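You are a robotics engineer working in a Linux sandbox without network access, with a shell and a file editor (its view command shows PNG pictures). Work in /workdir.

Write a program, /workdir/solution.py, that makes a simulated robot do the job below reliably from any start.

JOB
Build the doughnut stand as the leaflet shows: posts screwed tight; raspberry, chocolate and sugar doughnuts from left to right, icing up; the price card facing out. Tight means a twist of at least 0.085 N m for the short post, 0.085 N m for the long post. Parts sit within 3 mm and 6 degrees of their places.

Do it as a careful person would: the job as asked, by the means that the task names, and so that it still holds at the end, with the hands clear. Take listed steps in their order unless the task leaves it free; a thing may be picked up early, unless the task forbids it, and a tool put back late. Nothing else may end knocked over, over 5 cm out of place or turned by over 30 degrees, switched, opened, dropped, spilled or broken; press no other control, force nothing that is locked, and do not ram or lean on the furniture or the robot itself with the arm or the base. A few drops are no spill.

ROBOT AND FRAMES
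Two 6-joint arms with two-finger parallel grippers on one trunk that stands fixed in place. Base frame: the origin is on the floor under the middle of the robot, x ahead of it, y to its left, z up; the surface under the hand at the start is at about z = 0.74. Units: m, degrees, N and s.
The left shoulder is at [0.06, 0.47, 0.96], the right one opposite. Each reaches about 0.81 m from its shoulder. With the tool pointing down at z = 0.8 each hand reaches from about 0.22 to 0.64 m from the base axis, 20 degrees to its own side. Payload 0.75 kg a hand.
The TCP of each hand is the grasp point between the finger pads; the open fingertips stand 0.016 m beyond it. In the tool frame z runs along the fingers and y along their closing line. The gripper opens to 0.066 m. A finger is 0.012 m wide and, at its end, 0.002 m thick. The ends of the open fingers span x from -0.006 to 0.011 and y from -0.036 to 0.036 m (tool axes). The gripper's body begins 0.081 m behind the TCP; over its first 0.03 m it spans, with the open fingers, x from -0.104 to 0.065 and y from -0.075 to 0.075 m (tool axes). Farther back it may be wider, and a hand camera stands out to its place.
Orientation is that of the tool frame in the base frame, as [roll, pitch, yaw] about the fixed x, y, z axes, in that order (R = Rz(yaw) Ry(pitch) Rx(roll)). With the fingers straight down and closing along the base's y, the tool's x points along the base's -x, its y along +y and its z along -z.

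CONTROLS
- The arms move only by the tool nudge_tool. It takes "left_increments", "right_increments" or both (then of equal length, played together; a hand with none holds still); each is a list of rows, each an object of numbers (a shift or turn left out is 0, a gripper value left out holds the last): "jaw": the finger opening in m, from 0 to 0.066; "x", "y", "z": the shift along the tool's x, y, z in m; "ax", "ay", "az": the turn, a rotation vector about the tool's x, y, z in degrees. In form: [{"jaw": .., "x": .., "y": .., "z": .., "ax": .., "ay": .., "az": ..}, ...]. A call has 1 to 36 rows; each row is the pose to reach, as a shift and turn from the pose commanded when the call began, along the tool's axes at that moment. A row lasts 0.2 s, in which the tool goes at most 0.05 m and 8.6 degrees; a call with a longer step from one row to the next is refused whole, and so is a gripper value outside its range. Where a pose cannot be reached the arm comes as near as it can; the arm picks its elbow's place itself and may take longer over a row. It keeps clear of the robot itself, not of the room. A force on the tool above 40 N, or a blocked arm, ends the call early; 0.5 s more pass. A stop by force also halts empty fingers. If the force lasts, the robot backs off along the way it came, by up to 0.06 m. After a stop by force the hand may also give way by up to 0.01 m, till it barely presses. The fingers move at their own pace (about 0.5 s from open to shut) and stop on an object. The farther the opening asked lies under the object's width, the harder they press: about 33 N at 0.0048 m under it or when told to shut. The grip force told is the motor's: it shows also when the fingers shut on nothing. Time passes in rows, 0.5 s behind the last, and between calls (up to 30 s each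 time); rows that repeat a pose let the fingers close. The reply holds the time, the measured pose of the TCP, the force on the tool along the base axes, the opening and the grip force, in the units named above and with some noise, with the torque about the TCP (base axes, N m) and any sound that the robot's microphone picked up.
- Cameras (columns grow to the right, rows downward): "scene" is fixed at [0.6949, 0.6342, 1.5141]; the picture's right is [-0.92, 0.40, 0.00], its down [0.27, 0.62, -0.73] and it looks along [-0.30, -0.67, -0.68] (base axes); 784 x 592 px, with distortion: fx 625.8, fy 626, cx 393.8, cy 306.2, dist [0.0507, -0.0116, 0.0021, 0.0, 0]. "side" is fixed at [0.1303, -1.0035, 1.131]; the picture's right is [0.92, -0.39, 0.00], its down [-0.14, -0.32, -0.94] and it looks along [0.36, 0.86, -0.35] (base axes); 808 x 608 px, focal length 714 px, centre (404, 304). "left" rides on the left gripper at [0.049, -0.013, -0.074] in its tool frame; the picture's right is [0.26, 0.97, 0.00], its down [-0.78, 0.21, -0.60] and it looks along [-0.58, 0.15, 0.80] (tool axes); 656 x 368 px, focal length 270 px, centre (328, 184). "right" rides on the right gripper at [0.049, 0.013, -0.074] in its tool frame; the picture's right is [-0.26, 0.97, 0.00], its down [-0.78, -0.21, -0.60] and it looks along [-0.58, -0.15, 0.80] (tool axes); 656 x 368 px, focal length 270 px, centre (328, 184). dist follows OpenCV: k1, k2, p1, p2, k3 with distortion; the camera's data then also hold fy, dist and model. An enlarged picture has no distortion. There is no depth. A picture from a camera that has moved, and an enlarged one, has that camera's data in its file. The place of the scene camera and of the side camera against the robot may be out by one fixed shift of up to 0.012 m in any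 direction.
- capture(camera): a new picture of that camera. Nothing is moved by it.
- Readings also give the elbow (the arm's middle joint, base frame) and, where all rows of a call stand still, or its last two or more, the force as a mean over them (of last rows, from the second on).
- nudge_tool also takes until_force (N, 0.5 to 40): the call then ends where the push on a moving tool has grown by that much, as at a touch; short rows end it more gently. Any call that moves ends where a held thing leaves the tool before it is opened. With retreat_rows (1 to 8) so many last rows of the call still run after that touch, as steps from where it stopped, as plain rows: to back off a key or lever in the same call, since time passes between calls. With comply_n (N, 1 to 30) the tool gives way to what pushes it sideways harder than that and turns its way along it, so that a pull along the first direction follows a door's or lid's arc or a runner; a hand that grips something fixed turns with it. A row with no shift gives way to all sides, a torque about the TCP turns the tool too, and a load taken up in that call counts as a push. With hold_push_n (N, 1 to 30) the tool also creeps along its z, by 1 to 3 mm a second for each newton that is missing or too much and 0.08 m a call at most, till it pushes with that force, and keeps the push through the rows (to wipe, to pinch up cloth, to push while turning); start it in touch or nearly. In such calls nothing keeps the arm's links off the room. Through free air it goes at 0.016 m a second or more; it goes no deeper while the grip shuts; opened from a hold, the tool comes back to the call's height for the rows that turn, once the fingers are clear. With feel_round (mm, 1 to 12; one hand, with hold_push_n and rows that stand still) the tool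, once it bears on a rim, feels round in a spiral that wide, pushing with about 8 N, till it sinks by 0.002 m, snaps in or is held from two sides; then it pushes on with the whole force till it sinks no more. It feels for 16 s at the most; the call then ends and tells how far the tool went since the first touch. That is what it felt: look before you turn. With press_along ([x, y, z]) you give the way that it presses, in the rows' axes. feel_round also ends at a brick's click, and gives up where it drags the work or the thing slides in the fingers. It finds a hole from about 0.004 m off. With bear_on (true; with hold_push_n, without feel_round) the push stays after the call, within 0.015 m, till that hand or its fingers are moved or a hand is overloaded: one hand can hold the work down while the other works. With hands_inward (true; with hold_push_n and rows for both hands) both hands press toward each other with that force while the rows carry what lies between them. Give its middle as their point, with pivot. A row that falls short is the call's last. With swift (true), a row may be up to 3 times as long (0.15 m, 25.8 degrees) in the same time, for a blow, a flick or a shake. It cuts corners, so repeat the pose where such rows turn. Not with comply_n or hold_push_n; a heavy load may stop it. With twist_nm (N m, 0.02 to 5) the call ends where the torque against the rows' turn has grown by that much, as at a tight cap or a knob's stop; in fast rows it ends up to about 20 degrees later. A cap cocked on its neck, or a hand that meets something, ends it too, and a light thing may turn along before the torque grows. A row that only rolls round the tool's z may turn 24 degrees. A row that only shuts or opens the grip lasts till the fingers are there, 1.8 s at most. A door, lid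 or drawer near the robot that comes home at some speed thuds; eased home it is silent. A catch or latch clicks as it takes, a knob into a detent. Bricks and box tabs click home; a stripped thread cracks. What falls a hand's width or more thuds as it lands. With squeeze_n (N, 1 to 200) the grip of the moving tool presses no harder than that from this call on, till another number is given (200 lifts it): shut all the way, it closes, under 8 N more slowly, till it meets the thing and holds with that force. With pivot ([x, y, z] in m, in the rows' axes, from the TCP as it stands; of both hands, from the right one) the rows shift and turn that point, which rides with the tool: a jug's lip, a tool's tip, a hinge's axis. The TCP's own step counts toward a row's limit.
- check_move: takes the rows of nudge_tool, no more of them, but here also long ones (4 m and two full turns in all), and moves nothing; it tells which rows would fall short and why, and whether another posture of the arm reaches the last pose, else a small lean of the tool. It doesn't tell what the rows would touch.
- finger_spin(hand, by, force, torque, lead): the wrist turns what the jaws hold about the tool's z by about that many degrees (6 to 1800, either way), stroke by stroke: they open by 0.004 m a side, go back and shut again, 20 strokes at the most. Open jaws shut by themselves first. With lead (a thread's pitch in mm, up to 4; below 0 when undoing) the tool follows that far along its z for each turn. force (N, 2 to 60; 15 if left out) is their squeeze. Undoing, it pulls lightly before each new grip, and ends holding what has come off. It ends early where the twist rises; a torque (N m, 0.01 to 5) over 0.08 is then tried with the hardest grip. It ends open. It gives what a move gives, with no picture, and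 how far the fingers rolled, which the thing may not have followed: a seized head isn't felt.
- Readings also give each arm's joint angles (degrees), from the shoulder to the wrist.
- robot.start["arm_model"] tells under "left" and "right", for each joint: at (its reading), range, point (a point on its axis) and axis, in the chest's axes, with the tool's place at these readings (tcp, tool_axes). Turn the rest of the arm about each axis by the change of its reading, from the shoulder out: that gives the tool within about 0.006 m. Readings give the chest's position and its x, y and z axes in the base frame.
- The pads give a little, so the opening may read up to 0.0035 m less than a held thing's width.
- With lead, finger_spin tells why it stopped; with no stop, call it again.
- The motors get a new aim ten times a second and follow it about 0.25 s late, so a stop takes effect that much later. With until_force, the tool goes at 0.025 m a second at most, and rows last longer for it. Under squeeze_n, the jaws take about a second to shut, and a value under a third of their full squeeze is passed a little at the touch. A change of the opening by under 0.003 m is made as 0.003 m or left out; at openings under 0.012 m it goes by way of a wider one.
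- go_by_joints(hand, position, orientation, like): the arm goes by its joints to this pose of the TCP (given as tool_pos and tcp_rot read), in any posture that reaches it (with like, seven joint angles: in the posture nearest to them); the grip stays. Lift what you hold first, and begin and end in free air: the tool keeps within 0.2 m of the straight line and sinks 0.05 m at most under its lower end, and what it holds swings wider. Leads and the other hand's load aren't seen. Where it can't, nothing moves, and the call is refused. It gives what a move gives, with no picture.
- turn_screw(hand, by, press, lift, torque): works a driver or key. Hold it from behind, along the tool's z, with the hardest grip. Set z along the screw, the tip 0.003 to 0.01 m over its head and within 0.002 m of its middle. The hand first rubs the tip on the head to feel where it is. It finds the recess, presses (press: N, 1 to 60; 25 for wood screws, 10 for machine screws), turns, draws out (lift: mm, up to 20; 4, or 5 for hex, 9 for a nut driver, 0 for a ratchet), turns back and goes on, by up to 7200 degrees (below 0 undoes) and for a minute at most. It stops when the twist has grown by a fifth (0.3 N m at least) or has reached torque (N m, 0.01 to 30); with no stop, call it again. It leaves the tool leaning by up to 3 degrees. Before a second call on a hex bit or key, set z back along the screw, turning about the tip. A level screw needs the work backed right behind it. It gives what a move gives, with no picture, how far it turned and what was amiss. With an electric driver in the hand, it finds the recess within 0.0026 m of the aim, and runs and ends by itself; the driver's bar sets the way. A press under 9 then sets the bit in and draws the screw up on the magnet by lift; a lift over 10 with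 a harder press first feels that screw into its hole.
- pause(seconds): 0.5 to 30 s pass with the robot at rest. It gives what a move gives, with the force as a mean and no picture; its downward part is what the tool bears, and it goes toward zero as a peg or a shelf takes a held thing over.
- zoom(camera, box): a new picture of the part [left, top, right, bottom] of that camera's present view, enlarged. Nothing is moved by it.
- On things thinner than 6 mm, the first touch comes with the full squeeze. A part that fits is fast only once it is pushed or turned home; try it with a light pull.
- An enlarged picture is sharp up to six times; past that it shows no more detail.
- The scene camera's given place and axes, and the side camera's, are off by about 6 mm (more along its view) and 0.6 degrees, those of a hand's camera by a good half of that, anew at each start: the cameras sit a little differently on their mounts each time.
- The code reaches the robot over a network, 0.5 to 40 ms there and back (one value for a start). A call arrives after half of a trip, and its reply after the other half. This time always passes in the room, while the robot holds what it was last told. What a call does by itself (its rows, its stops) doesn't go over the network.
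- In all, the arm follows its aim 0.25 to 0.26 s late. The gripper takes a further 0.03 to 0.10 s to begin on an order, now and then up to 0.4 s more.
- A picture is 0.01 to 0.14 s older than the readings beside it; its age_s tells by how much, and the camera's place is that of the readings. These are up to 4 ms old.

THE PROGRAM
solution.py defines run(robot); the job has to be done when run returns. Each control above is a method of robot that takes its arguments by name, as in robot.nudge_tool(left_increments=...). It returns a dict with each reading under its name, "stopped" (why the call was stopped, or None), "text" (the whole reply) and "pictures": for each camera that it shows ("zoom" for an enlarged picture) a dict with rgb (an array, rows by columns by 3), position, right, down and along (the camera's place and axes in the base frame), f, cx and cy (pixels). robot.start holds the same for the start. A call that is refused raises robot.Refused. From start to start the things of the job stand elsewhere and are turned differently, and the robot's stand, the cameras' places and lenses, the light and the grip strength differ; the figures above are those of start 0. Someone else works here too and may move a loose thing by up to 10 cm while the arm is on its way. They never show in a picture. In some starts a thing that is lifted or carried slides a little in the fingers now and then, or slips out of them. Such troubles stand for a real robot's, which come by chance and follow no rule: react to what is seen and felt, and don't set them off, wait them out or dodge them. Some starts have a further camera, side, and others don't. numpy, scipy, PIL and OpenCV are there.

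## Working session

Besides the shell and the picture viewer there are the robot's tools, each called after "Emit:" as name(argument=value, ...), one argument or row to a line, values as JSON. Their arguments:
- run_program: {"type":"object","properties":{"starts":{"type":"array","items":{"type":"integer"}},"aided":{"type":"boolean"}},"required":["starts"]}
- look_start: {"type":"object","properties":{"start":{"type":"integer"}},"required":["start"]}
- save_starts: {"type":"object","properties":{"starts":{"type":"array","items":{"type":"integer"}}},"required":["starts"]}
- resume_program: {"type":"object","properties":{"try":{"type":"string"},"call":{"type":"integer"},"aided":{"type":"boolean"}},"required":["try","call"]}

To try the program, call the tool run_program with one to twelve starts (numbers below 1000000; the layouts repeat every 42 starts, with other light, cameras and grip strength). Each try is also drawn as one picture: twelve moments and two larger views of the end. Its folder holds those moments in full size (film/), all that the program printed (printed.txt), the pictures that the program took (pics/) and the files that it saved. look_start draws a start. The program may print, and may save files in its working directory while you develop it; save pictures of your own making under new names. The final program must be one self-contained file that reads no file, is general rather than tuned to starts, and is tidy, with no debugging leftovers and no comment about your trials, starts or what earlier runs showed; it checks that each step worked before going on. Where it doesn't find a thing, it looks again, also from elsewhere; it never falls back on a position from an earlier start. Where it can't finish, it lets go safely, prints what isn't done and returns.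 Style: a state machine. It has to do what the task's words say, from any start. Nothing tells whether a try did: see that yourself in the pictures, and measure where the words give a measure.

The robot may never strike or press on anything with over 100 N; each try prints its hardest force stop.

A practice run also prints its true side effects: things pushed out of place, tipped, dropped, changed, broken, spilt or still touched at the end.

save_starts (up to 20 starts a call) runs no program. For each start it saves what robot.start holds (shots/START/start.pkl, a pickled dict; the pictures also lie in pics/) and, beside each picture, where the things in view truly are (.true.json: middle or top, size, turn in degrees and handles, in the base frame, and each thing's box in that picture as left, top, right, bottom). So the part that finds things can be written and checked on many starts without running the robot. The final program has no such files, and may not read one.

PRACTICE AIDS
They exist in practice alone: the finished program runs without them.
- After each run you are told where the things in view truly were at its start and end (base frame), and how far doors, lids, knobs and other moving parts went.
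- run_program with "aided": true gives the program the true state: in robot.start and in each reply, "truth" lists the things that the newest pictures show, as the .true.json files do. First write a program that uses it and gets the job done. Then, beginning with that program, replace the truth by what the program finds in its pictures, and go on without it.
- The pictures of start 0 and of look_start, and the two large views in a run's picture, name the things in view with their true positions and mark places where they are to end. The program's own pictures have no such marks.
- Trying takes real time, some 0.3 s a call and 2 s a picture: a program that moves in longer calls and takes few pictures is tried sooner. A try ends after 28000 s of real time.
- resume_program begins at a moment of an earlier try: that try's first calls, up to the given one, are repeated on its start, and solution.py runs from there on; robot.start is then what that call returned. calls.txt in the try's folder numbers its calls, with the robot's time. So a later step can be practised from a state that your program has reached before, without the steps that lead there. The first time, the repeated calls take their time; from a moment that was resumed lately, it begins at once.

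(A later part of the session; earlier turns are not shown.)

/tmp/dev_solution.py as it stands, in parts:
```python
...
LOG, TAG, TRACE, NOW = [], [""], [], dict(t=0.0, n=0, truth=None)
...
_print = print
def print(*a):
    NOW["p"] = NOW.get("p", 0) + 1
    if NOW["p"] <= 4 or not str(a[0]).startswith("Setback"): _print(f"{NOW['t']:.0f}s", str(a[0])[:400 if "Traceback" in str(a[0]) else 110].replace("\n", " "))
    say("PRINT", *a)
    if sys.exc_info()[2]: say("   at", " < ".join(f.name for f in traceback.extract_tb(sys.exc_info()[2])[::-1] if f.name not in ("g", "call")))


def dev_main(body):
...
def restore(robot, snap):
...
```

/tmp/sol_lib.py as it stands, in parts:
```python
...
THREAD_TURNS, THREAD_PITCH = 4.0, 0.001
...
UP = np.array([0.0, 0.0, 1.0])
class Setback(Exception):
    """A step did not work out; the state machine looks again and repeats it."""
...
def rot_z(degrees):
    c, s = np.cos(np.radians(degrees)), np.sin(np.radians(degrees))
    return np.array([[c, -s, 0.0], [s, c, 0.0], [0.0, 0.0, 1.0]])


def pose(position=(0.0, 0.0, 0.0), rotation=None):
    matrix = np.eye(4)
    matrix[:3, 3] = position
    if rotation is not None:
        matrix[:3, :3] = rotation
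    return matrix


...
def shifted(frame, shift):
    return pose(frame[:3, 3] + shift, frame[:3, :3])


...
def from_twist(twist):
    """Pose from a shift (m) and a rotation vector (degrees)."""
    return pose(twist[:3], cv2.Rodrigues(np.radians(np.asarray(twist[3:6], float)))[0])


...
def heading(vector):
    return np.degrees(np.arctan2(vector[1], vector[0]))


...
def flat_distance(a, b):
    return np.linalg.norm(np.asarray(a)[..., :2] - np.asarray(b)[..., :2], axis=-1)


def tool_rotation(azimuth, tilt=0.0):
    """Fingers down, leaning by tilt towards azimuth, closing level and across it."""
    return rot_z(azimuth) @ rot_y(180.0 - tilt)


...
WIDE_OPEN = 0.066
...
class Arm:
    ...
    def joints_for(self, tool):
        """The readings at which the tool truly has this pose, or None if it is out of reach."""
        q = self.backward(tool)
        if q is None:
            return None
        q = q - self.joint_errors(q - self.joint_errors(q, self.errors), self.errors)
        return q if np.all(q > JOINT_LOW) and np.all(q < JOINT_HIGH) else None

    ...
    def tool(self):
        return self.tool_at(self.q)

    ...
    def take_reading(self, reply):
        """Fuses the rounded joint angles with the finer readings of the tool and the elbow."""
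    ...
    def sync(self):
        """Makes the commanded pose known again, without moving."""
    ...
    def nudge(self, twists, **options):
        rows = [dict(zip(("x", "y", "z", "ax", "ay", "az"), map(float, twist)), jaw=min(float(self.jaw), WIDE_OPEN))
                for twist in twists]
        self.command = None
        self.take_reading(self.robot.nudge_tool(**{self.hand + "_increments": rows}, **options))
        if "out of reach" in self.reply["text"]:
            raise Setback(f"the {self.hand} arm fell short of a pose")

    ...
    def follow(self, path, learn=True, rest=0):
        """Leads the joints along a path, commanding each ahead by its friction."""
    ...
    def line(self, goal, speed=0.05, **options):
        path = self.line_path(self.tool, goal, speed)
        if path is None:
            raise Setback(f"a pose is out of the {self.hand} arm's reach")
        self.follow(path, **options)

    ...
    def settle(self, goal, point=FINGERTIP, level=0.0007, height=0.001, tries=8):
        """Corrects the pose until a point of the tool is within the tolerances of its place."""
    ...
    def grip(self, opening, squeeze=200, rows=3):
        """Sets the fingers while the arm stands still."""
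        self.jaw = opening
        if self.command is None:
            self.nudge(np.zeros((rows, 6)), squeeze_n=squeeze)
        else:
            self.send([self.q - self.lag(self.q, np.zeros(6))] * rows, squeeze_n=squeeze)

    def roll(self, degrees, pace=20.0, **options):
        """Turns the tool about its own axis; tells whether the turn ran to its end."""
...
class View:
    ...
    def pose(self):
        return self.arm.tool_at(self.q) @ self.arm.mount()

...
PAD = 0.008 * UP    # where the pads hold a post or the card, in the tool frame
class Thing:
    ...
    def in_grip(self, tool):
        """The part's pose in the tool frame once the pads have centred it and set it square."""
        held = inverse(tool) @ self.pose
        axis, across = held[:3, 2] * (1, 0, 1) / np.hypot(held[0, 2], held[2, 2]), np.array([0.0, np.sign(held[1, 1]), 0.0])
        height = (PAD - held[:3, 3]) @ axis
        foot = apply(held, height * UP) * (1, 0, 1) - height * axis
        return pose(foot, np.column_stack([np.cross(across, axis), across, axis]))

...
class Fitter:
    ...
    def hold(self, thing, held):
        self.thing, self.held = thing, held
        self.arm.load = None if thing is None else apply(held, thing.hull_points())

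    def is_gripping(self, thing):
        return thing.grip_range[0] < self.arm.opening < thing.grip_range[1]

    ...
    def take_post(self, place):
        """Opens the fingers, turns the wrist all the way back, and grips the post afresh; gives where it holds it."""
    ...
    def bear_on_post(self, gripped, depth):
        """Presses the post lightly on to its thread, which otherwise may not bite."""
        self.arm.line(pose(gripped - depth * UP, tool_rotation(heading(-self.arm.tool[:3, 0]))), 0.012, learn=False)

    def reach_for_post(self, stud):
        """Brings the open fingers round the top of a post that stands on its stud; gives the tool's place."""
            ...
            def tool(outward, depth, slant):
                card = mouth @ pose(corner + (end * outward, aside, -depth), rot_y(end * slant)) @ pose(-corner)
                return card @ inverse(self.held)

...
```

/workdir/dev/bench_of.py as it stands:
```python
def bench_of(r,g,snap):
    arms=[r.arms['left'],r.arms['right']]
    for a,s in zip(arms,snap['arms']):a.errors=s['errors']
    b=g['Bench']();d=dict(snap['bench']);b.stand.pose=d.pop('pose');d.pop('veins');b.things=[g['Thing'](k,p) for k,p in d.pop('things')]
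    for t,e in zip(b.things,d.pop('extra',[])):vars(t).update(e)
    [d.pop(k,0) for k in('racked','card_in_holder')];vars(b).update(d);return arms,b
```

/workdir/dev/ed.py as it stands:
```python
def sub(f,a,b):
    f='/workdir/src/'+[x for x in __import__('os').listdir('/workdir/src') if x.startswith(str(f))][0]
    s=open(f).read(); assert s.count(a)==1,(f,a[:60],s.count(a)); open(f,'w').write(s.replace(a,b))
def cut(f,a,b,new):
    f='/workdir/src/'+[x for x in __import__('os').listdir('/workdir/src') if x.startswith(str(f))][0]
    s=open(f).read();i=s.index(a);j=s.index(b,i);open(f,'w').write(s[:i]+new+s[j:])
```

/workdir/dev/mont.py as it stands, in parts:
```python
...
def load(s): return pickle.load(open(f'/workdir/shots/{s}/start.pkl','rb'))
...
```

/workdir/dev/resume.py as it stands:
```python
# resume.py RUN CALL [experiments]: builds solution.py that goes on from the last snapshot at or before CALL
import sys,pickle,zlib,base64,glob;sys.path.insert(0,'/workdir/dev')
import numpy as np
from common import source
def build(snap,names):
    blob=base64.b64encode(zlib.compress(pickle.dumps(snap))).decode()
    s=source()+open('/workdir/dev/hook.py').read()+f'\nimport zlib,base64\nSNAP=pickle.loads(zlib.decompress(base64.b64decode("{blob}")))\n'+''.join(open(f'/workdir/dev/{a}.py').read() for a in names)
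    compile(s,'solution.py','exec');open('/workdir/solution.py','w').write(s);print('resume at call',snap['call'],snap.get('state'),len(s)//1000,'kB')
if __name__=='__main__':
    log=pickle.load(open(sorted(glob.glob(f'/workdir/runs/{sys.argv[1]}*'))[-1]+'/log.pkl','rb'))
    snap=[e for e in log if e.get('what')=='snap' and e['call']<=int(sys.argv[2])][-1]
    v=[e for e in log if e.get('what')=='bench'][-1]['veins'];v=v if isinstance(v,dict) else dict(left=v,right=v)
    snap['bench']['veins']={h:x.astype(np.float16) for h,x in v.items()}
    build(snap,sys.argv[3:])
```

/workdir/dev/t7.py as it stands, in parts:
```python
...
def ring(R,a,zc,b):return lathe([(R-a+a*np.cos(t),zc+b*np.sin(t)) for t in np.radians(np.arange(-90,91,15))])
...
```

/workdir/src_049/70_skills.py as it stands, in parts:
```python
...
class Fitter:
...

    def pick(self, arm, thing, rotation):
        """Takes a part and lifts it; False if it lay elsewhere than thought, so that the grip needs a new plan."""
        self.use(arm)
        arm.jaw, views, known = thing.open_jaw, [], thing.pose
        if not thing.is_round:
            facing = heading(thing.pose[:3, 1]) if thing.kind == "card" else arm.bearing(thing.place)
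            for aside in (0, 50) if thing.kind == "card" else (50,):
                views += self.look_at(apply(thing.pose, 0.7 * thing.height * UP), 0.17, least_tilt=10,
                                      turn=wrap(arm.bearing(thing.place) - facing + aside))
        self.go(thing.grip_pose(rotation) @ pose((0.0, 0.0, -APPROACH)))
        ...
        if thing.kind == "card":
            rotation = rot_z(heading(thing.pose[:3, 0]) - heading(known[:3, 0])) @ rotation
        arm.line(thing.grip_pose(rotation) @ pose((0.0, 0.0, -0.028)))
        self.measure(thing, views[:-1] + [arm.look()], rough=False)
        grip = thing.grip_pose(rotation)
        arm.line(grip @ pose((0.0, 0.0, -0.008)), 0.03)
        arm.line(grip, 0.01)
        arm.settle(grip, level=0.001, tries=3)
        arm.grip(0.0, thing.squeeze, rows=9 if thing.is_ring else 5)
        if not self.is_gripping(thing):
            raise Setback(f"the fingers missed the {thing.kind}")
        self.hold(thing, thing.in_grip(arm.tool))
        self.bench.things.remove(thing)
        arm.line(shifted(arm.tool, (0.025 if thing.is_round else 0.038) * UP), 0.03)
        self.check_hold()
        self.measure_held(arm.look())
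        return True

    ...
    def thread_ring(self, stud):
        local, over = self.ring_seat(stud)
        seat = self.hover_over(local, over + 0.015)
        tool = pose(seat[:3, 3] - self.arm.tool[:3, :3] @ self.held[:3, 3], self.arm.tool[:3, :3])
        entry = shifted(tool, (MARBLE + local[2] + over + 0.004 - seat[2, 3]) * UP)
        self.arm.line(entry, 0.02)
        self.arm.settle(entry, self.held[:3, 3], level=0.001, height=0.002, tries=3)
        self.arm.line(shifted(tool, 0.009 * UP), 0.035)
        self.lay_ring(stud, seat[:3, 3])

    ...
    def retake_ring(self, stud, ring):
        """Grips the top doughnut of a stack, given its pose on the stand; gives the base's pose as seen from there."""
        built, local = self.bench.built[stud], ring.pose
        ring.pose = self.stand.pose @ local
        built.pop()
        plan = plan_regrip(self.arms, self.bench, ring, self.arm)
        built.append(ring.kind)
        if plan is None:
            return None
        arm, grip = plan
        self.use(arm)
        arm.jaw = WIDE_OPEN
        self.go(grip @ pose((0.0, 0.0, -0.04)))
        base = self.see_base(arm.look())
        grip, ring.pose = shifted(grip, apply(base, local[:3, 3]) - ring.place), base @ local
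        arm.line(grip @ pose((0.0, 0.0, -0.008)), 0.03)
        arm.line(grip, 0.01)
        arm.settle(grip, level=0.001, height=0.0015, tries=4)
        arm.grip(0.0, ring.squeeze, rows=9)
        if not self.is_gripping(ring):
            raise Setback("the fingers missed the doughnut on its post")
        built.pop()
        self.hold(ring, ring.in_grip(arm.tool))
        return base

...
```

```bash
cd /workdir; cat dev/x7.py dev/xtq.py | cut -c1-200; for r in 013_start21 016_start4 023_start4 024_start4; do echo == $r; head -c 1500 runs/$r/printed.txt; done
```

```text
def wood_shape(L):
    return lathe([(POST_RADIUS, 0.007), (POST_RADIUS, L - 0.007)] + [(POST_RADIUS * np.cos(a), L - 0.007 + 0.007 * np.sin(a)) for a in np.radians([20, 40, 60, 80])], 32)
def rate_wood(v):
    w = v.warm * (1 - v.brass) * ramp(v.light, 0.25, 0.4); return w, np.ones_like(w)
def lower(a, E, depth):
    a.line(shifted(E, 0.008 * UP), 0.03); a.line(shifted(E, 0.002 * UP), 0.01); a.settle(shifted(E, 0.002 * UP), level=0.0005); out = []
    for h in np.arange(0.0005, depth, 0.0015):
        a.line(shifted(E, -h * UP), 0.01, learn=False); out.append((a.tool[:3, 3] - E[:3, 3]) * 1e3)
        if a.tool[2, 3] - E[2, 3] + h > 0.0035: break
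    print("lower", " ".join("(%.1f %.1f|%.1f)" % tuple(o) for o in out))


def do_post2(robot, L, stand, centre, length, k, obs, tilt, torque):
    TAG[0] = "post"
    S = wood_shape(length)
    D = pose((*centre[:2], 0.748)); rot = tool_rotation(heading(D[:3, 3] - L.shoulder), tilt); top = D[:3, 3] + (length - 0.008) * UP
    L.grip(WIDE_OPEN)
    travel(L, L.joints_for(pose(top + 0.05 * UP + 0.05 * rot[:, 1] - 0.02 * rot[:, 2], rot)), obs); v1 = L.look()
    travel(L, L.joints_for(pose(top - 0.045 * rot[:, 2], rot)), obs); v2 = L.look(); zoom_on(L, v2, apply(D, S), 2)
    D2, s = fit_shape([v1, v2], S, D, (0.01, 0.01, 0.003, 3, 3, .01), rate_wood, (0.006, 0.003, 0.0015), keep=lambda p: p[:, 2] > 0.03)
    print("post", mm(inverse(D) @ D2), s); D = D2
    G = pose(apply(D, (0, 0, length - 0.012)), rot) @ pose((-0.0015, 0, -0.008))
    L.grip(0.04)
    L.line(shifted(G, -0.01 * rot[:, 2]), 0.03); L.line(G, 0.01); print(L.settle(G), mm(inverse(G) @ L.tool))
    L.grip(0.0, 200, rows=6); state(L, "grip"); held = inverse(L.tool) @ D
    L.line(shifted(L.tool, 0.035 * UP), 0.03); L.line(shifted(L.tool, 0.03 * UP) @ pose((0, 0, -0.02))); L.load = apply(held, S[::8])
    P = stand.place(STUDS[k]); rot = tool_rotation(heading(P - L.shoulder), tilt)
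    goal = lambda P, h: pose(P + h * UP - rot @ held[:3, 3], rot)
    travel(L, L.joints_for(goal(P, 0.04)), obs)
    v = L.look(); P = apply(track(L, stand, v), STUDS[k]); z = zoom_on(L, v, apply(L.tool @ held, S))
    for w in (v, z):
        h2, s = fit_shape([w], S, held, (0.004, 0.004, 0.002, 4, 4, .01), rate_wood, (0.004, 0.0015, 0.001), frame=lambda v: L.mount())
        print("held", held[:3, 3] * 1e3, h2[:3, 3] * 1e3, rot @ h2[:3, 2], s)
    held = h2; note(what="held", held=held)
    lower(L, goal(P, STUD_HEIGHT), 0.0085); L.look(); spy(robot, P + 0.04 * UP)
    L.line(L.tool, learn=False); L.load = None
    L.grip(0.04); L.look(); L.line(L.tool @ pose((0, 0, -0.04)))
    T = pose(P + (0.012 + length - 0.008) * UP, tool_rotation(heading(P - L.shoulder)))
    L.line(shifted(T, 0.04 * UP)); v1 = L.look()
    L.line(shifted(T, 0.04 * UP) @ pose(rotation=rot_z(70))); v2 = L.look()
    D = pose(P + 0.012 * UP)
    D2, s = fit_shape([v1, v2], S, D, (0.002, 0.002, 0.003, 8, 8, .01), rate_wood, (0.01, 0.005, 0.003, 0.0015)); print("loose", mm(inverse(D) @ D2), s)
    L.line(shifted(T, 0.03 * UP)); L.line(T, 0.02); L.settle(T); L.grip(0.0, 15, rows=6); state(L, "regrip")
    for i in range(6):
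        r = robot.finger_spin(hand="left", by=720, lead=1.0, torque=torque, force=20); L.take_reading(r); L.command = None
        print({k: v for k, v in r.items() if not k.startswith(("left", "right", "chest", "text", "pict", "truth"))}, mm(inverse(T) @ L.tool))
        v = L.look(); D2, s = fit_shape([v], S, D, (0.002, 0.002, 0.003, 2, 2, .01), rate_wood, (0.005, 0.003, 0.0015)); print("  foot", mm(inverse(pose(P)) @ D2), s)
        if r["stopped"]: break
    r = robot.finger_spin(hand="left", by=90, lead=1.0, torque=torque, force=20); L.take_reading(r); L.command = None
    print({k: v for k, v in r.items() if not k.startswith(("left", "right", "chest", "text", "pict", "truth"))}, mm(inverse(T) @ L.tool))
    L.grip(WIDE_OPEN); L.line(shifted(L.tool, 0.04 * UP)); L.look(); spy(robot, P + 0.04 * UP)


def drag(L, stand, k, shift, obs):
    P = stand.place(STUDS[k]); rot = tool_rotation(heading(P - L.shoulder)); G = pose(P + 0.019 * UP, rot)
    L.grip(0.03); travel(L, L.joints_for(shifted(G, 0.04 * UP)), obs); L.line(G, 0.02); L.settle(G); L.grip(0.0, 200, rows=6); state(L, "stud")
    end = shifted(G, np.r_[shift, 0]); L.line(end, 0.04, learn=False); print("drag", (L.tool[:3, 3] - end[:3, 3]) * 1e3, mm(inverse(end) @ L.tool)[3:], L.reply["left_force"])
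    L.line(L.tool, learn=False); L.grip(0.03); L.line(shifted(L.tool, 0.08 * UP)); L.look()


def body(robot):
    L, R, stand = prepare(robot, survey=False)
    obs = [prism((0.665, 0.334), 0.86, (0.085, 0.03), yaw=-124), prism((0.398, 0.327), 0.80, radius=0.04), prism(stand.pose[:3, 3], 0.786, SLAB[:2] / 2, yaw=heading(stand.pose[:3, 0]))]
    def attempt(f, *a, **k):
        try: f(*a, **k)
        except Setback as e: print("SETBACK", e); L.load = R.load = None
    attempt(do_disc, robot, L, stand, (0.496, 0.269), 1, obs)
    attempt(do_post2, robot, L, stand, (0.665, 0.334), 0.085, 1, obs, 20, 0.3)
    obs.append(prism(stand.place(STUDS[1]), 0.865, radius=0.008))
    spot = np.array([0.27, -0.02, TABLE])
    for n, c in enumerate(((0.407, -0.163), (0.421, -0.247))):
        attempt(do_ring, robot, L, R, stand, c, TRAY, 20, spot, 1, n, obs)
    attempt(do_card, robot, L, stand, (0.398, 0.327), -99, obs, test=True)
    attempt(drag, L, stand, 2, (0.0, 0.13), obs)


run = dev_main(body)

def body(robot):
    job = restore(robot, SNAP); f = job.fitter; arm = f.arm; b = job.bench
    b.things = [t for t in b.things if not (t.kind == "short post" and abs(t.place[0] - 0.665) > 0.012)]
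    while not job.fetch("short post", STUDS[2] + THREAD_START * UP, 0.024): pass
    def truth():
        for t in robot.capture(camera="left").get("truth", []):
            if t["name"] == "short post":
                est = arm.tool @ f.held
                return (np.array(t["centre"]) - apply(est, 0.0425 * UP)) * 1e3, t["tilt"]
    _print("after pick", truth(), mm(f.held))
    for y in (-2.4, -1.2, 0, 1.2, 2.4):
        for x in (-2.4, -1.2, 0, 1.2, 2.4):
            seat = f.hover_over(STUDS[2] + THREAD_START * UP, 0.024)
            tr = truth()
            entry = shifted(seat, np.r_[x / 1e3, y / 1e3, STUD_HEIGHT - THREAD_START]) @ inverse(f.held)
            sunk = f.lower(entry, 0.008, give=0.0026)
            off = (apply(arm.tool, f.held[:3, 3]) - seat[:3, 3])[:2] * 1e3
            _print(x, y, "sunk %.1f" % (sunk * 1e3), off, "hover", *tr, "low", *truth(), f.held[:3, 3] * 1e3)
            arm.line(shifted(entry, 0.01 * UP), 0.02, learn=False)
    _print("seat", seat[:3, 3] * 1e3, "cam", (arm.tool @ arm.mount())[:3, 3] * 1e3, "x", arm.tool[:3, 0] * 10)
run = dev_main(body)
== 013_start21
slab [0.4  0.03 0.77] 45.0 1.3772968
left misfit 0.5992420945114647 [ 0.18  0.01  0.16 -1.51  0.3   1.79 -0.01 -0.04  0.04] [-0.95 -3.24  7.16] [0.22 0.07 0.03] [415.54  38.87] 47.749020997173105
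200 0.057 0.057 held [-0.25 -0.54 17.79] [-0.42  0.03 18.3 ] [ 0.01  0.01 -1.  ] 1.0
15 0.0573 0.0573 held [-1.   -0.26 17.8 ] [-0.22  0.02 18.55] [ 0.02  0.   -1.  ] 1.0
200 0.057 0.057 held [ 0.96 -0.12 17.87] [ 0.66  0.05 18.27] [ 0.  0. -1.] 1.0
200 0.057 0.057 held [ 1.25 -0.38 17.92] [ 0.98  0.02 18.41] [ 0.  0. -1.] 1.0
15 0.0573 0.0573 held [-0.46  0.57 17.74] [-0.46  0.04 18.41] [ 0.01  0.   -1.  ] 1.0
8 0.0575 0.0575 held [ 0.85  0.58 17.99] [ 1.24  0.03 18.35] [ 0.  0. -1.] 1.0
200 0.057 0.057 held [-0.12  0.6  17.15] [ 0.14  0.04 17.48] [ 0.01  0.   -1.  ] 1.0
25 0.057 0.057 held [ 0.11  0.26 18.35] [ 0.51  0.03 18.6 ] [ 0.    0.01 -1.  ] 1.0
disc [-0.54 -0.23 -0.17 -0.01 -0.   -0.  ] 1.0
True [-0.43 -0.01  0.86 -0.19 -0.    0.29]
grip tool [355.38 464.12 756.92] open 0.0564 F [-0.6, -0.2, 0.6] 19.5 None 
held [-0.05  0.54 17.09] [ 0.38 -0.06 17.65] [ 0.01  0.01 -1.  ] 1.0
track 69 [ 0.06  0.16 -0.3   0.   -0.   -0.01]
held [-0.48 -0.36 19.08] [ 0.05 -0.01 -1.  ] 0.956989247311828
True [ 0.34  0.15  0.31  0.   -0.01 -0.11]
probe (0.8, 0) (1.9 -0.1|-0.7) (1.7 0.1|1.0) (1.5 0.5|0.9) (1.4 1.5|0.9) (1.4 1.6|0.9) [1.3, 0.0, 10.1]
probe (0, 1.2) (0.3 0.5|1.4) (-0.9 1.2|1.4) (-0.9 1.0|1.9) (-1.3 0.1|2.5) (-1.2 0.1|2.6) [-6.8, 7.0, 8.0]
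probe (-1.6, 0) (-1.2 -0.7|1.0) (-1.2 -0.3|== 016_start4
slab [0.43 0.13 0.77] -10.0 0.6099581
left misfit 0.801257205637178 [-0.13 -0.35  0.04  4.15 -0.79  0.16  0.   -0.   -0.04] [-2.9  -2.17 -3.13] [0.19 0.01 0.05] [391.86 108.6 ] -8.891572081737756
right misfit 0.7385766057709326 [ 1.23  0.37 -0.13 -3.87 -0.5   4.18 -0.   -0.05  0.08] [1.24 3.76 3.67] [ 0.17 -0.14 -0.07] [399.32 116.15] -7.760450993823889
disc [ 2.23 -1.51  0.43  0.04 -0.05  0.  ] 0.7333333333333333
True [ 0.13  0.12  0.09 -0.03  0.05 -0.02]
grip tool [498.86 267.27 758.87] open 0.0566 F [-0.7, 0.0, 0.5] 21.6 None 
held [ 0.73 -0.09 18.44] [-0.54  0.11 18.73] [ 0.01 -0.02 -1.  ] 1.0
track 46 [ 0.07 -0.25 -0.2   0.   -0.    0.  ]
held [-0.19  0.25 18.4 ] [ 0.01 -0.01 -1.  ] 0.989247311827957
True [ 0.37  0.05  0.85 -0.01  0.1   0.11]
0.018 [-1.01 -0.7  -0.02] [0.8, -0.5, 1.2]
0.013 [-0.96 -0.38 -0.42] [0.7, -0.9, 1.3]
0.008 [-0.34  0.24  0.77] [-1.3, 0.8, 0.2]
0.003 [-0.3   0.06 -0.38] [-0.2, -0.3, 1.0]
0.0005 [-0.36  0.37  0.88] [-0.6, 0.4, 0.6]
track 60 [ 0.38 -0.21 -0.05  0.   -0.    0.  ]
track 93 [ 0.42 -0.2   0.08  0.   -0.   -0.03]
seated [-0.11 -0.23 -0.84  0.67  0.04 -0.  ] 1.0
post [ 1.75 -1.72  2.54  0.34  0.13  0.  ] 1.0
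True [ 0.1   0.23 -0.22  0.17 -0.09 -0.14]
grip tool [664.97 332.78 831.79] open 0.0127 F [-4.6, 1.0, -0.4] 22.3 None 
track 61 [-0.09 -0.25  0.11  0.   -0.   -0.02]
held [25.9  -0.04 77.04] [24.39  1.   77.35] [-0.05  0.02  1.  ] 0.975609756097561
held [25.9  -0.04 77.04] [24.41  0.93 77.07] [-0.05  0.02  1.  ] 0.9651162790697675
lo== 023_start4
dz 0 pace 20 [(0.03, '3/-4'), (0.05, '3/-10'), (0.07, '-/12'), (0.09, '-/16'), (0.11, '-/15')] 0.0127
dz 0 pace 5 [(0.03, '3/-14'), (0.05, '3/-15'), (0.07, '3/-11'), (0.09, '4/-12'), (0.11, '-/15')] 0.0127
dz -12 pace 20 [(0.03, '3/-4'), (0.05, '3/-9'), (0.07, '3/0'), (0.09, '-/10'), (0.11, '-/14')] 0.0127
dz -12 pace 5 [(0.03, '3/-14'), (0.05, '3/-13'), (0.07, '3/-13'), (0.09, '-/14'), (0.11, '-/11')] 0.0127
dz 8 pace 20 [(0.03, '3/-4'), (0.05, '3/-10'), (0.07, '3/-6'), (0.09, '3/-16'), (0.11, '-/14')] 0.0127
dz 8 pace 5 [(0.03, '3/-11'), (0.05, '3/-13'), (0.07, '8/-8'), (0.09, '-/16'), (0.11, '-/15')] 0.0127
spin 0.085 the twist at the wrist rose to the torque asked for 26.0 2 [0.02, 0.0, -0.02] [  2.    1.8 -15.2]
spin 0.1 the twist at the wrist rose to the torque asked for 21.0 2 [-0.02, -0.04, 0.01] [ 0.2 -0.9 -1.2]
spin 0.12 None 120.0 3 [0.05, -0.01, 0.02] [-7.   7.8 -9. ]
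spin 0.15 the twist at the wrist rose to the torque asked for 25.0 2 [0.04, 0.02, 0.03] [  2.7   1.1 -16.6]
t: 1020.6
left_tool_pos: [0.4052, 0.1419, 0.8559]
left_tcp_rot: [176.4, 4.6, -155.2]
left_force: [-0.2, -0.8, 0.0]
left_mean force: [0.29, -0.42, -0.08]
left_torque: [0.04, 0.02, 0.03]
left_opening: 0.0659
left_grip_force: 0.0
left_joint angles: [45.8, 32.3, 0.0, 82.8, -6.0, 66.9, 73.2]
left_elbow: [0.2069, 0.3189, 1.1819]
right_tool_pos: [0.2583, -0.5621, 1.0482]
right_tcp_rot: [176.4, 0.4, 163.0]
right_force: [-0.5, -0.3, 1.1]
right_mean force: [0.23, 0.04, 0.03]
right_torque: [-0.01, -0.01, == 024_start4
down [np.float64(0.06), np.float64(0.09)] (-98.0, 0.823)
down [np.float64(0.08), np.float64(0.09)] (-32.0, 0.822)
down [np.float64(0.11), np.float64(0.08)] (32.0, 0.821)
down [np.float64(0.09), np.float64(0.07)] (100.0, 0.82)
N 6 6.1 7/7/52 4/9/4 4/9/-44 5/5/-93 4/1/-142 3/4/-161 3/13/-162 8/13/-162
N 10 9.5 6/7/-165 4/4/-165 4/5/-165 2/4/-165
N 14 13.0 5/5/-167 6/2/-167 3/8/-167 5/7/-167
N 18 16.0 5/7/-168 5/8/-168 4/9/-168 3/12/-168
N 30 21.8 4/9/-170 3/5/-170 2/4/-170 5/7/-170 5/5/-170 6/9/-170 1/2/-170 8/8/-170
slow 9/-170 13/-170 18/-171 19/-171
fast 13/-171 16/-171 6/-171 12/-171
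closing 14/-171 14/-171 13/-171 14/-171
deep 12/-171 10/-171 9/-171 10/-172
spin True/-172 False/-172 False/-172 False/-172
calls 445 t 1428.0 views 5 cpu 4
```

```bash
cd /workdir/dev; cat > e.py <<'E'
from ed import *
sub(70,'''        arm.grip(0.0, thing.squeeze, rows=9 if thing.is_ring else 5)
        if not self.is_gripping(thing):
            raise Setback(f"the fingers missed the {thing.kind}")
        self.hold(thing, thing.in_grip(arm.tool))
        self.bench.things.remove(thing)
''','''        self.close_on(thing)
        self.bench.things.remove(thing)
''')
sub(70,'''    def pick(self, arm, thing, rotation):
''','''    def close_on(self, thing):
        self.arm.grip(0.0, thing.squeeze, rows=9 if thing.is_ring else 5)
        if not self.is_gripping(thing):
            self.arm.grip(thing.open_jaw)
            raise Setback(f"the fingers missed the {thing.kind}")
        self.hold(thing, thing.in_grip(self.arm.tool))

    def pick(self, arm, thing, rotation):
''')
sub(70,'''        arm.grip(0.0, ring.squeeze, rows=9)
        if not self.is_gripping(ring):
            raise Setback("the fingers missed the doughnut on its post")
        built.pop()
        self.hold(ring, ring.in_grip(arm.tool))
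''','''        self.close_on(ring)
        built.pop()
''')
sub(70,"shifted(tool, 0.009 * UP), 0.035)","shifted(tool, 0.014 * UP), 0.035)")
E
python3 e.py
cat > x_tq.py <<'E'

def post_rig(robot, stud):
    job = restore(robot, SNAP); f = job.fitter; b = job.bench
    place = f.reach_for_post(stud); arm = f.arm; Y = []
    def yaw():
        p = [x for x in NOW["truth"] if "post" in x["name"] and "centre" in x and flat_distance(x["centre"], place) < 0.025]
        if p: Y.append(p[0]["yaw"])
        return round(np.unwrap(Y, period=360)[0] - np.unwrap(Y, period=360)[-1])
    def tq(): return round(100 * arm.reply[arm.hand + "_torque"][2])
    yaw()
    return job, f, arm, place, yaw, tq


def body(robot):
    job, f, arm, place, yaw, tq = post_rig(robot, 1)
    while yaw() < 1340:
        gripped = f.take_post(place - yaw() / 360 * THREAD_PITCH * UP); f.bear_on_post(gripped, 0.0015)
        for _ in range(4):
            if yaw() < 1340: arm.roll(min(75, 1350 - yaw()))
            if NOW["n"] > 150: return
    place = place - THREAD_TURNS * THREAD_PITCH * UP
    def regrip(start, squeeze=200, jaw=0.03, dz=0.0, shut=True):
        arm.grip(jaw, rows=4); p = place + dz * UP
        arm.roll(start - arm.side * arm.q[5])
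        arm.settle(pose(p, tool_rotation(heading(-arm.tool[:3, 0]))), level=0.001, height=0.0015, tries=3)
        if shut: arm.grip(0.0, squeeze, rows=7)
    def loosen():
        for _ in range(3):
            y = yaw(); regrip(40); arm.roll(-max(y - 1355, 10) - 2, pace=8)
            if yaw() < 1365: break
        return yaw()
    out = []
    for th in (0.02, 0.02, 0.03, 0.04, 0.05, 0.06, 0.07, 0.08):
        regrip(-100); done = arm.roll(40, pace=1.2, twist_nm=th); out.append(f"{th}{'.' if done else 'X'}{yaw()}")
    _print("thresholds", *out, arm.reply[arm.hand + "_grip_force"])
    for k in range(3):
        out = [loosen()]; regrip(-100 + 60 * k)
        for _ in range(24):
            arm.roll(2, pace=3); out.append(f"{yaw() - 1300}/{tq()}")
        for _ in range(3):
            arm.take_reading(robot.pause(seconds=1.0)); out.append(f"p{tq()}")
        _print("steps", *out)
    out = [loosen()]
    for n in (3, 6, 10, 14, 18, 200):
        regrip(-100, n); g = arm.reply[arm.hand + "_grip_force"]; arm.roll(40, pace=5); out.append(f"{g}:{yaw()}")
    _print("squeeze", *out)
    def about_vertical(deg, speed):
        T = arm.tool; c = np.r_[place[:2], 0]
        arm.follow([arm.joints_for(pose(c, rot_z(-a)) @ pose(-c) @ T) for a in np.arange(speed, deg + 0.1, speed)], learn=False)
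    def swift():
        regrip(-140); arm.sync(); arm.nudge([(0, 0, 0, 0, 0, a) for a in (25, 50, 75, 100, 125, 150)], swift=True)
    def slam():
        regrip(-150, jaw=WIDE_OPEN, shut=False); arm.jaw = 0.0; arm.roll(230, pace=23.5, squeeze_n=200)
    def wedge():
        regrip(-60); arm.line(arm.tool @ pose(PAD) @ from_twist((0, 0, 0, 7, 0, 0)) @ pose(-PAD), learn=False); about_vertical(30, 4)
    def aside():
        regrip(-60); arm.line(arm.tool @ pose((0, 0.005, 0)), learn=False); arm.roll(30, pace=4)
    def deep():
        regrip(-60, dz=-0.03); arm.roll(60, pace=8)
    def long_slow():
        regrip(-140); arm.roll(70, pace=2); arm.roll(210, pace=6)
    for trick in (swift, slam, aside, deep, long_slow, wedge):
        out = [trick.__name__, loosen()]
        try:
            regrip(-100); arm.roll(75); out.append(yaw())
            for _ in range(4):
                trick(); out.append(f"{yaw()}/{tq()}/{arm.opening * 1e3:.1f}")
        except (Setback, robot.Refused) as e: out.append(str(e)[:100])
        _print(*out)
run = dev_main(body)
E
cd ..; python3 dev/resume.py 049_start48 510 x_tq
```

```text
resume at call 510 POSTS 854 kB
```

Emit:
resume_program(
  try="049_start48",
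  call=510,
  aided=true,
)

```text
start 48: the program ran to its end; ended at 754 s after 5 calls; force stops 0; side effects: none; picture: runs/050_start48/film.png
truly, at the start (base frame, m): marble stand base middle [0.506, 0.078, 0.762], turned -98.0 degrees; price card middle [0.395, 0.361, 0.775], turned -96.0 degrees; slate disc middle [0.632, 0.324, 0.744], turned 6.0 degrees; mini raspberry doughnut middle [0.427, -0.264, 0.756], turned 91.0 degrees; mini raspberry doughnut middle [0.597, -0.262, 0.756], turned 158.0 degrees; mini raspberry doughnut middle [0.289, -0.398, 0.753], turned 131.0 degrees; slate disc middle [0.416, 0.515, 0.744], turned 32.0 degrees; mini chocolate doughnut middle [0.342, -0.265, 0.756], turned -68.0 degrees; mini chocolate doughnut middle [0.511, -0.178, 0.756], turned -1.0 degrees; mini chocolate doughnut middle [0.513, -0.348, 0.756], turned 66.0 degrees; mini chocolate doughnut middle [0.426, -0.179, 0.756], turned 133.0 degrees; slate disc middle [0.362, 0.151, 0.744], turned -111.0 degrees; mini sugar doughnut middle [0.413, -0.384, 0.756], turned -28.0 degrees; mini sugar doughnut middle [0.628, -0.397, 0.755], turned 34.0 degrees; mini sugar doughnut middle [0.512, -0.263, 0.756], turned -26.0 degrees; short post middle [0.541, 0.38, 0.79], turned -98.0 degrees
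truly, at the end (base frame, m): marble stand base middle [0.434, 0.142, 0.762], turned -100.0 degrees; price card middle [0.395, 0.361, 0.775], turned -96.0 degrees; slate disc middle [0.44, 0.055, 0.772], turned 7.0 degrees; mini raspberry doughnut middle [0.427, -0.264, 0.756], turned 91.0 degrees; mini raspberry doughnut middle [0.597, -0.262, 0.756], turned 158.0 degrees; mini raspberry doughnut middle [0.33, -0.025, 0.75], turned 98.0 degrees; slate disc middle [0.471, 0.222, 0.772], turned -47.0 degrees; mini chocolate doughnut middle [0.342, -0.265, 0.756], turned -68.0 degrees; mini chocolate doughnut middle [0.511, -0.178, 0.756], turned -1.0 degrees; mini chocolate doughnut middle [0.513, -0.348, 0.756], turned 66.0 degrees; mini chocolate doughnut middle [0.426, -0.179, 0.756], turned 133.0 degrees; slate disc middle [0.455, 0.138, 0.772], turned -101.0 degrees; mini sugar doughnut middle [0.413, -0.384, 0.756], turned -28.0 degrees; mini sugar doughnut middle [0.628, -0.397, 0.755], turned 34.0 degrees; mini sugar doughnut middle [0.512, -0.263, 0.756], turned -26.0 degrees; short post middle [0.54, 0.38, 0.79], turned -98.0 degrees
754s Traceback (most recent call last):   File "solution.py", line 2874, in body     job, f, arm, place, yaw, tq = post_rig(robot, 1)                                   ~~~~~~~~^^^^^^^^^^   File "solution.py", line 2869, in post_rig     yaw()     ~~~^^   File "solution.py", line 2867, in yaw     return round(np.unwrap(Y, period=360)[0] - np.unwrap(Y, period=360)[-1])                  ~~~~~~~~~~~~~~~~~~~
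calls 5 t 754.1 views 1 cpu 1 MB 135
```

```bash
cd /workdir; sed -i 's/post_rig(robot, 1)/post_rig(robot, 0)/' dev/x_tq.py; python3 dev/resume.py 049_start48 699 x_tq
```

```text
resume at call 699 POSTS 853 kB
```

Emit:
resume_program(
  try="049_start48",
  call=699,
  aided=true,
)

```text
start 48: the program ran to its end; ended at 1834 s after 534 calls; force stops 0; side effects: none; picture: runs/051_start48/film.png
truly, at the start (base frame, m): marble stand base middle [0.506, 0.078, 0.762], turned -98.0 degrees; price card middle [0.395, 0.361, 0.775], turned -96.0 degrees; slate disc middle [0.632, 0.324, 0.744], turned 6.0 degrees; mini raspberry doughnut middle [0.427, -0.264, 0.756], turned 91.0 degrees; mini raspberry doughnut middle [0.597, -0.262, 0.756], turned 158.0 degrees; mini raspberry doughnut middle [0.289, -0.398, 0.753], turned 131.0 degrees; slate disc middle [0.416, 0.515, 0.744], turned 32.0 degrees; mini chocolate doughnut middle [0.342, -0.265, 0.756], turned -68.0 degrees; mini chocolate doughnut middle [0.511, -0.178, 0.756], turned -1.0 degrees; mini chocolate doughnut middle [0.513, -0.348, 0.756], turned 66.0 degrees; mini chocolate doughnut middle [0.426, -0.179, 0.756], turned 133.0 degrees; slate disc middle [0.362, 0.151, 0.744], turned -111.0 degrees; mini sugar doughnut middle [0.413, -0.384, 0.756], turned -28.0 degrees; mini sugar doughnut middle [0.628, -0.397, 0.755], turned 34.0 degrees; mini sugar doughnut middle [0.512, -0.263, 0.756], turned -26.0 degrees; short post middle [0.541, 0.38, 0.79], turned -98.0 degrees
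truly, at the end (base frame, m): marble stand base middle [0.42, 0.166, 0.762], turned -91.0 degrees; price card middle [0.395, 0.361, 0.775], turned -96.0 degrees; slate disc middle [0.44, 0.081, 0.772], turned 16.0 degrees; mini raspberry doughnut middle [0.427, -0.264, 0.756], turned 91.0 degrees; mini raspberry doughnut middle [0.597, -0.262, 0.756], turned 158.0 degrees; mini raspberry doughnut middle [0.33, -0.025, 0.75], turned 98.0 degrees; slate disc middle [0.443, 0.25, 0.772], turned -38.0 degrees; mini chocolate doughnut middle [0.342, -0.265, 0.756], turned -68.0 degrees; mini chocolate doughnut middle [0.511, -0.178, 0.756], turned -1.0 degrees; mini chocolate doughnut middle [0.513, -0.348, 0.756], turned 66.0 degrees; mini chocolate doughnut middle [0.426, -0.179, 0.756], turned 133.0 degrees; slate disc middle [0.441, 0.165, 0.772], turned -92.0 degrees; mini sugar doughnut middle [0.413, -0.384, 0.756], turned -28.0 degrees; mini sugar doughnut middle [0.628, -0.397, 0.755], turned 34.0 degrees; mini sugar doughnut middle [0.512, -0.263, 0.756], turned -26.0 degrees; short post middle [0.443, 0.25, 0.819], turned -130.0 degrees
thresholds 0.02.1390 0.02.1430 0.03X1450 0.04X1451 0.05X1452 0.06X1452 0.07X1454 0.08X1455 23.2
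steps 1352 54/9 56/7 58/9 60/10 62/8 64/8 66/6 68/8 70/3 72/9 74/8 76/9 78/10 80/6 82/8 83/4 86/5 88/4 90/7 91/10 93/3 96/7 97/8 99/7 p3 p8 p6
steps 1354 55/10 57/8 59/7 61/7 63/9 65/6 67/11 69/9 71/8 73/12 75/9 77/7 79/4 81/7 83/8 85/7 87/8 89/7 91/13 93/6 95/10 97/6 99/7 101/6 p6 p8 p9
steps 1353 54/4 56/4 58/3 60/2 62/4 64/10 66/5 68/8 70/12 72/6 74/7 76/7 78/9 81/5 82/10 84/10 86/11 88/9 91/7 93/10 95/5 97/10 99/10 101/9 p10 p7 p7
squeeze 1353 4.7:1391 6.1:1431 9.9:1450 13.2:1451 15.8:1453 23.2:1456
swift 1352 1426 1459/13/12.6 1459/11/12.6 1461/13/6.4 1461/15/12.9
slam 1459 1459 1462/-5/0.0 1457/1/0.0 1457/7/0.0 1457/6/0.0
aside 1454 1453 1453/7/0.0 1453/6/0.0 1453/5/0.0 1453/4/0.0
deep 1453 1453 1453/5/0.0 1453/-1/0.0 1453/7/0.0 1453/4/0.0
long_slow 1453 1453 1453/5/0.0 1453/5/0.0 1453/8/0.0 1453/4/0.0
wedge 1453 1453 1453/5/0.0 1453/3/0.0 1453/4/0.0 1453/8/0.0
calls 534 t 1833.9 views 1 cpu 3 MB 135
```

```bash
cd /workdir/dev; cat > t109.py <<'E'
from t52 import *
import glob
np.set_printoptions(precision=1)
L=pickle.load(open(glob.glob('/workdir/runs/'+sys.argv[1]+'*')[0]+'/log.pkl','rb'));a,b=int(sys.argv[2]),int(sys.argv[3]);h='left'
for c in L:
    if c['kind']!='call' or not a<=c['n']<=b:continue
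    rows=c['kw'].get(h+'_increments',[{}]);p=c['reply'];T=c['truth']
    base=[x for x in T if 'base' in x['name']];post=[x for x in T if 'post' in x['name']]
    print(c['n'],c['name'][:5],len(rows),'az%.0f jaw%.0f'%(rows[-1].get('az',0),rows[-1].get('jaw',0)*1e3),c['kw'].get('swift',''),np.array(p[h+'_tool_pos'])*1e3,'q6',p[h+'_joint angles'][-1],'op%.1f'%(p[h+'_opening']*1e3),'t%.1f'%p['t'],str(p.get('stopped'))[:30],base and (base[0]['centre'][:2],base[0]['yaw']),post and (post[0]['centre'][:2],post[0]['yaw']))
E
python3 - <<'E'
import pickle
L=pickle.load(open('/workdir/runs/051_start48/log.pkl','rb'))
print([c['n'] for c in L if c['kind']=='call' and c['kw'].get('swift')])
E
```

```text
[258, 266, 272, 279]
```

```bash
cd /workdir/dev; python3 t109.py 051 248 300 | cut -c1-170
```

```text
248 nudge 2 az-14 jaw0  [470.7 216.5 853.6] q6 -26.6 op12.6 t1376.0 None ([0.434, 0.142], -101.0) ([0.471, 0.222], -32.0)
249 nudge 4 az1 jaw30  [470.2 216.7 853.6] q6 -26.3 op29.7 t1377.3 None ([0.434, 0.142], -101.0) ([0.471, 0.222], -32.0)
250 nudge 7 az-126 jaw30  [471.4 215.9 853.9] q6 99.1 op29.7 t1379.2 None ([0.434, 0.142], -101.0) ([0.471, 0.222], -32.0)
251 nudge 1 az1 jaw30  [470.6 216.7 852.5] q6 99.1 op29.7 t1379.9 None ([0.434, 0.142], -101.0) ([0.471, 0.222], -32.0)
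252 nudge 7 az-0 jaw0  [470.6 216.9 852.7] q6 99.1 op12.6 t1381.9 None ([0.434, 0.142], -101.0) ([0.471, 0.222], -32.0)
253 nudge 4 az75 jaw0  [470.4 216.8 852.7] q6 24.9 op12.6 t1383.2 None ([0.434, 0.142], -101.0) ([0.471, 0.222], -106.0)
254 nudge 4 az-1 jaw30  [469.3 217.5 852.7] q6 24.7 op29.7 t1384.5 None ([0.434, 0.142], -101.0) ([0.471, 0.222], -106.0)
255 nudge 6 az-115 jaw30  [470.7 216.5 852.8] q6 139.4 op29.7 t1386.3 None ([0.434, 0.142], -101.0) ([0.471, 0.222], -106.0)
256 nudge 7 az1 jaw0  [470.5 216.5 852.8] q6 139.7 op12.6 t1388.2 None ([0.434, 0.142], -101.0) ([0.471, 0.222], -106.0)
257 go_by 1 az0 jaw0  [470.5 216.5 852.8] q6 139.7 op12.6 t1388.9 None ([0.434, 0.142], -101.0) ([0.471, 0.222], -106.0)
258 nudge 6 az150 jaw0 True [470.8 216.8 852.3] q6 -9.8 op12.6 t1390.8 None ([0.434, 0.142], -101.0) ([0.471, 0.222], -139.0)
259 nudge 4 az0 jaw30  [471.  217.3 852.5] q6 -10.0 op29.7 t1392.3 None ([0.434, 0.142], -101.0) ([0.471, 0.222], -139.0)
260 go_by 1 az0 jaw0  [471.  217.3 852.6] q6 -10.0 op29.7 t1393.0 None ([0.434, 0.142], -101.0) ([0.471, 0.222], -139.0)
261 nudge 8 az-150 jaw30  [471.8 216.6 852.7] q6 139.3 op29.7 t1395.2 None ([0.434, 0.142], -101.0) ([0.471, 0.222], -139.0)
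262 nudge 1 az1 jaw30  [469.9 218.  853.1] q6 139.5 op29.7 t1396.0 None ([0.434, 0.142], -101.0) ([0.471, 0.222], -139.0)
263 nudge 1 az-1 jaw30  [470.4 217.5 852.6] q6 139.5 op29.7 t1396.8 None ([0.434, 0.142], -101.0) ([0.471, 0.222], -139.0)
264 nudge 7 az0 jaw0  [470.3 217.  852.6] q6 139.5 op12.6 t1398.7 None ([0.434, 0.142], -101.0) ([0.471, 0.222], -139.0)
265 go_by 1 az0 jaw0  [470.3 217.  852.6] q6 139.4 op12.6 t1399.5 None ([0.434, 0.142], -101.0) ([0.471, 0.222], -139.0)
266 nudge 6 az150 jaw0 True [470.5 216.8 853.1] q6 -10.2 op12.6 t1401.3 None ([0.434, 0.142], -101.0) ([0.471, 0.222], -139.0)
267 nudge 4 az0 jaw30  [471.1 217.5 852.9] q6 -10.3 op29.7 t1402.8 None ([0.434, 0.142], -101.0) ([0.471, 0.222], -139.0)
268 go_by 1 az0 jaw0  [470.9 217.7 852.9] q6 -10.3 op29.7 t1403.5 None ([0.434, 0.142], -101.0) ([0.471, 0.222], -139.0)
269 nudge 8 az-150 jaw30  [471.7 217.1 853.5] q6 139.2 op29.7 t1405.7 None ([0.434, 0.142], -101.0) ([0.471, 0.222], -139.0)
270 nudge 7 az1 jaw0  [470.7 216.6 853.4] q6 139.4 op12.6 t1407.6 None ([0.434, 0.142], -101.0) ([0.471, 0.222], -139.0)
271 go_by 1 az0 jaw0  [470.6 216.6 853.4] q6 139.4 op12.6 t1408.3 None ([0.434, 0.142], -101.0) ([0.471, 0.222], -139.0)
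272 nudge 6 az150 jaw0 True [467.9 224.1 851.9] q6 -9.6 op6.4 t1410.1 None ([0.438, 0.143], -102.0) ([0.478, 0.221], -141.0)
273 nudge 4 az0 jaw30  [471.1 217.7 852.9] q6 -10.3 op30.4 t1411.6 None ([0.438, 0.143], -102.0) ([0.478, 0.221], -141.0)
274 go_by 1 az0 jaw0  [470.4 217.8 853.1] q6 -10.4 op30.4 t1412.3 None ([0.438, 0.143], -102.0) ([0.478, 0.221], -141.0)
275 nudge 8 az-150 jaw30  [471.1 218.2 853.3] q6 139.5 op30.4 t1414.5 None ([0.438, 0.143], -102.0) ([0.478, 0.221], -141.0)
276 nudge 1 az1 jaw30  [471.7 217.3 853.1] q6 139.7 op30.4 t1415.2 None ([0.438, 0.143], -102.0) ([0.478, 0.221], -141.0)
277 nudge 7 az-0 jaw0  [474.8 219.8 853. ] q6 139.6 op12.6 t1417.1 None ([0.438, 0.143], -102.0) ([0.477, 0.222], -141.0)
278 go_by 1 az0 jaw0  [474.8 219.9 853. ] q6 139.6 op12.6 t1417.8 None ([0.438, 0.143], -102.0) ([0.477, 0.222], -141.0)
279 nudge 6 az150 jaw0 True [474.9 217.5 853.5] q6 -9.5 op12.9 t1419.6 None ([0.438, 0.143], -102.0) ([0.477, 0.222], -141.0)
280 nudge 4 az0 jaw30  [475.3 218.  852.9] q6 -10.4 op29.9 t1420.9 None ([0.438, 0.143], -102.0) ([0.477, 0.222], -141.0)
281 go_by 1 az0 jaw0  [475.  218.2 852.9] q6 -10.4 op29.9 t1421.6 None ([0.438, 0.143], -102.0) ([0.477, 0.222], -141.0)
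282 nudge 2 az30 jaw30  [475.1 218.5 853. ] q6 -39.7 op29.9 t1422.7 None ([0.438, 0.143], -102.0) ([0.477, 0.222], -141.0)
283 nudge 1 az-1 jaw30  [471.8 217.6 853.1] q6 -39.3 op29.9 t1423.4 None ([0.438, 0.143], -102.0) ([0.477, 0.222], -141.0)
284 nudge 7 az0 jaw0  [473.8 219.6 853.1] q6 -39.2 op12.6 t1425.3 None ([0.437, 0.144], -102.0) ([0.476, 0.222], -141.0)
285 nudge 14 az-108 jaw0  [462.4 208.1 852.8] q6 68.0 op0.0 t1429.1 stopped in row 14 (left hand): ([0.437, 0.144], -102.0) ([0.476, 0.222], -141.0)
286 nudge 4 az0 jaw30  [462.3 208.8 852.9] q6 68.0 op29.9 t1430.7 None ([0.437, 0.144], -102.0) ([0.476, 0.222], -141.0)
287 go_by 1 az0 jaw0  [461.8 209.2 852.8] q6 68.0 op29.9 t1431.4 None ([0.437, 0.144], -102.0) ([0.476, 0.222], -141.0)
288 nudge 6 az108 jaw30  [467.3 215.6 852.4] q6 -39.4 op30.4 t1433.1 None ([0.437, 0.144], -102.0) ([0.476, 0.222], -141.0)
289 nudge 1 az-1 jaw30  [472.4 215.9 856.2] q6 -39.8 op29.9 t1433.8 None ([0.437, 0.144], -102.0) ([0.476, 0.222], -141.0)
290 nudge 1 az-0 jaw30  [472.5 217.  852.5] q6 -39.6 op29.9 t1434.6 None ([0.437, 0.144], -102.0) ([0.476, 0.222], -141.0)
291 nudge 1 az0 jaw30  [470.6 217.9 851.5] q6 -39.6 op29.9 t1435.3 None ([0.437, 0.144], -102.0) ([0.476, 0.222], -141.0)
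292 nudge 7 az0 jaw0  [473.1 220.  851.5] q6 -39.6 op12.6 t1437.2 None ([0.437, 0.144], -101.0) ([0.475, 0.223], -140.0)
293 nudge 14 az-108 jaw0  [460.5 208.2 850.5] q6 67.9 op0.0 t1441.1 stopped in row 14 (left hand): ([0.437, 0.144], -101.0) ([0.475, 0.223], -140.0)
294 nudge 4 az0 jaw30  [460.7 208.5 850.4] q6 67.9 op29.9 t1442.6 None ([0.437, 0.144], -101.0) ([0.475, 0.223], -140.0)
295 go_by 1 az0 jaw0  [460.  208.5 850.4] q6 67.9 op29.9 t1443.3 None ([0.437, 0.144], -101.0) ([0.475, 0.223], -140.0)
296 nudge 6 az108 jaw30  [465.9 216.8 849.7] q6 -39.1 op30.6 t1445.0 None ([0.437, 0.144], -101.0) ([0.475, 0.223], -140.0)
297 nudge 1 az-2 jaw30  [469.5 218.  850.8] q6 -39.5 op29.9 t1445.8 None ([0.437, 0.144], -101.0) ([0.475, 0.223], -140.0)
298 nudge 1 az0 jaw30  [472.1 217.7 853.1] q6 -39.4 op29.9 t1446.5 None ([0.437, 0.144], -101.0) ([0.475, 0.223], -140.0)
299 nudge 1 az0 jaw30  [471.1 217.  853.5] q6 -39.4 op29.9 t1447.2 None ([0.437, 0.144], -101.0) ([0.475, 0.223], -140.0)
300 nudge 7 az-0 jaw0  [472.7 218.4 853.6] q6 -39.5 op12.6 t1449.2 None ([0.436, 0.144], -101.0) ([0.474, 0.224], -139.0)
```

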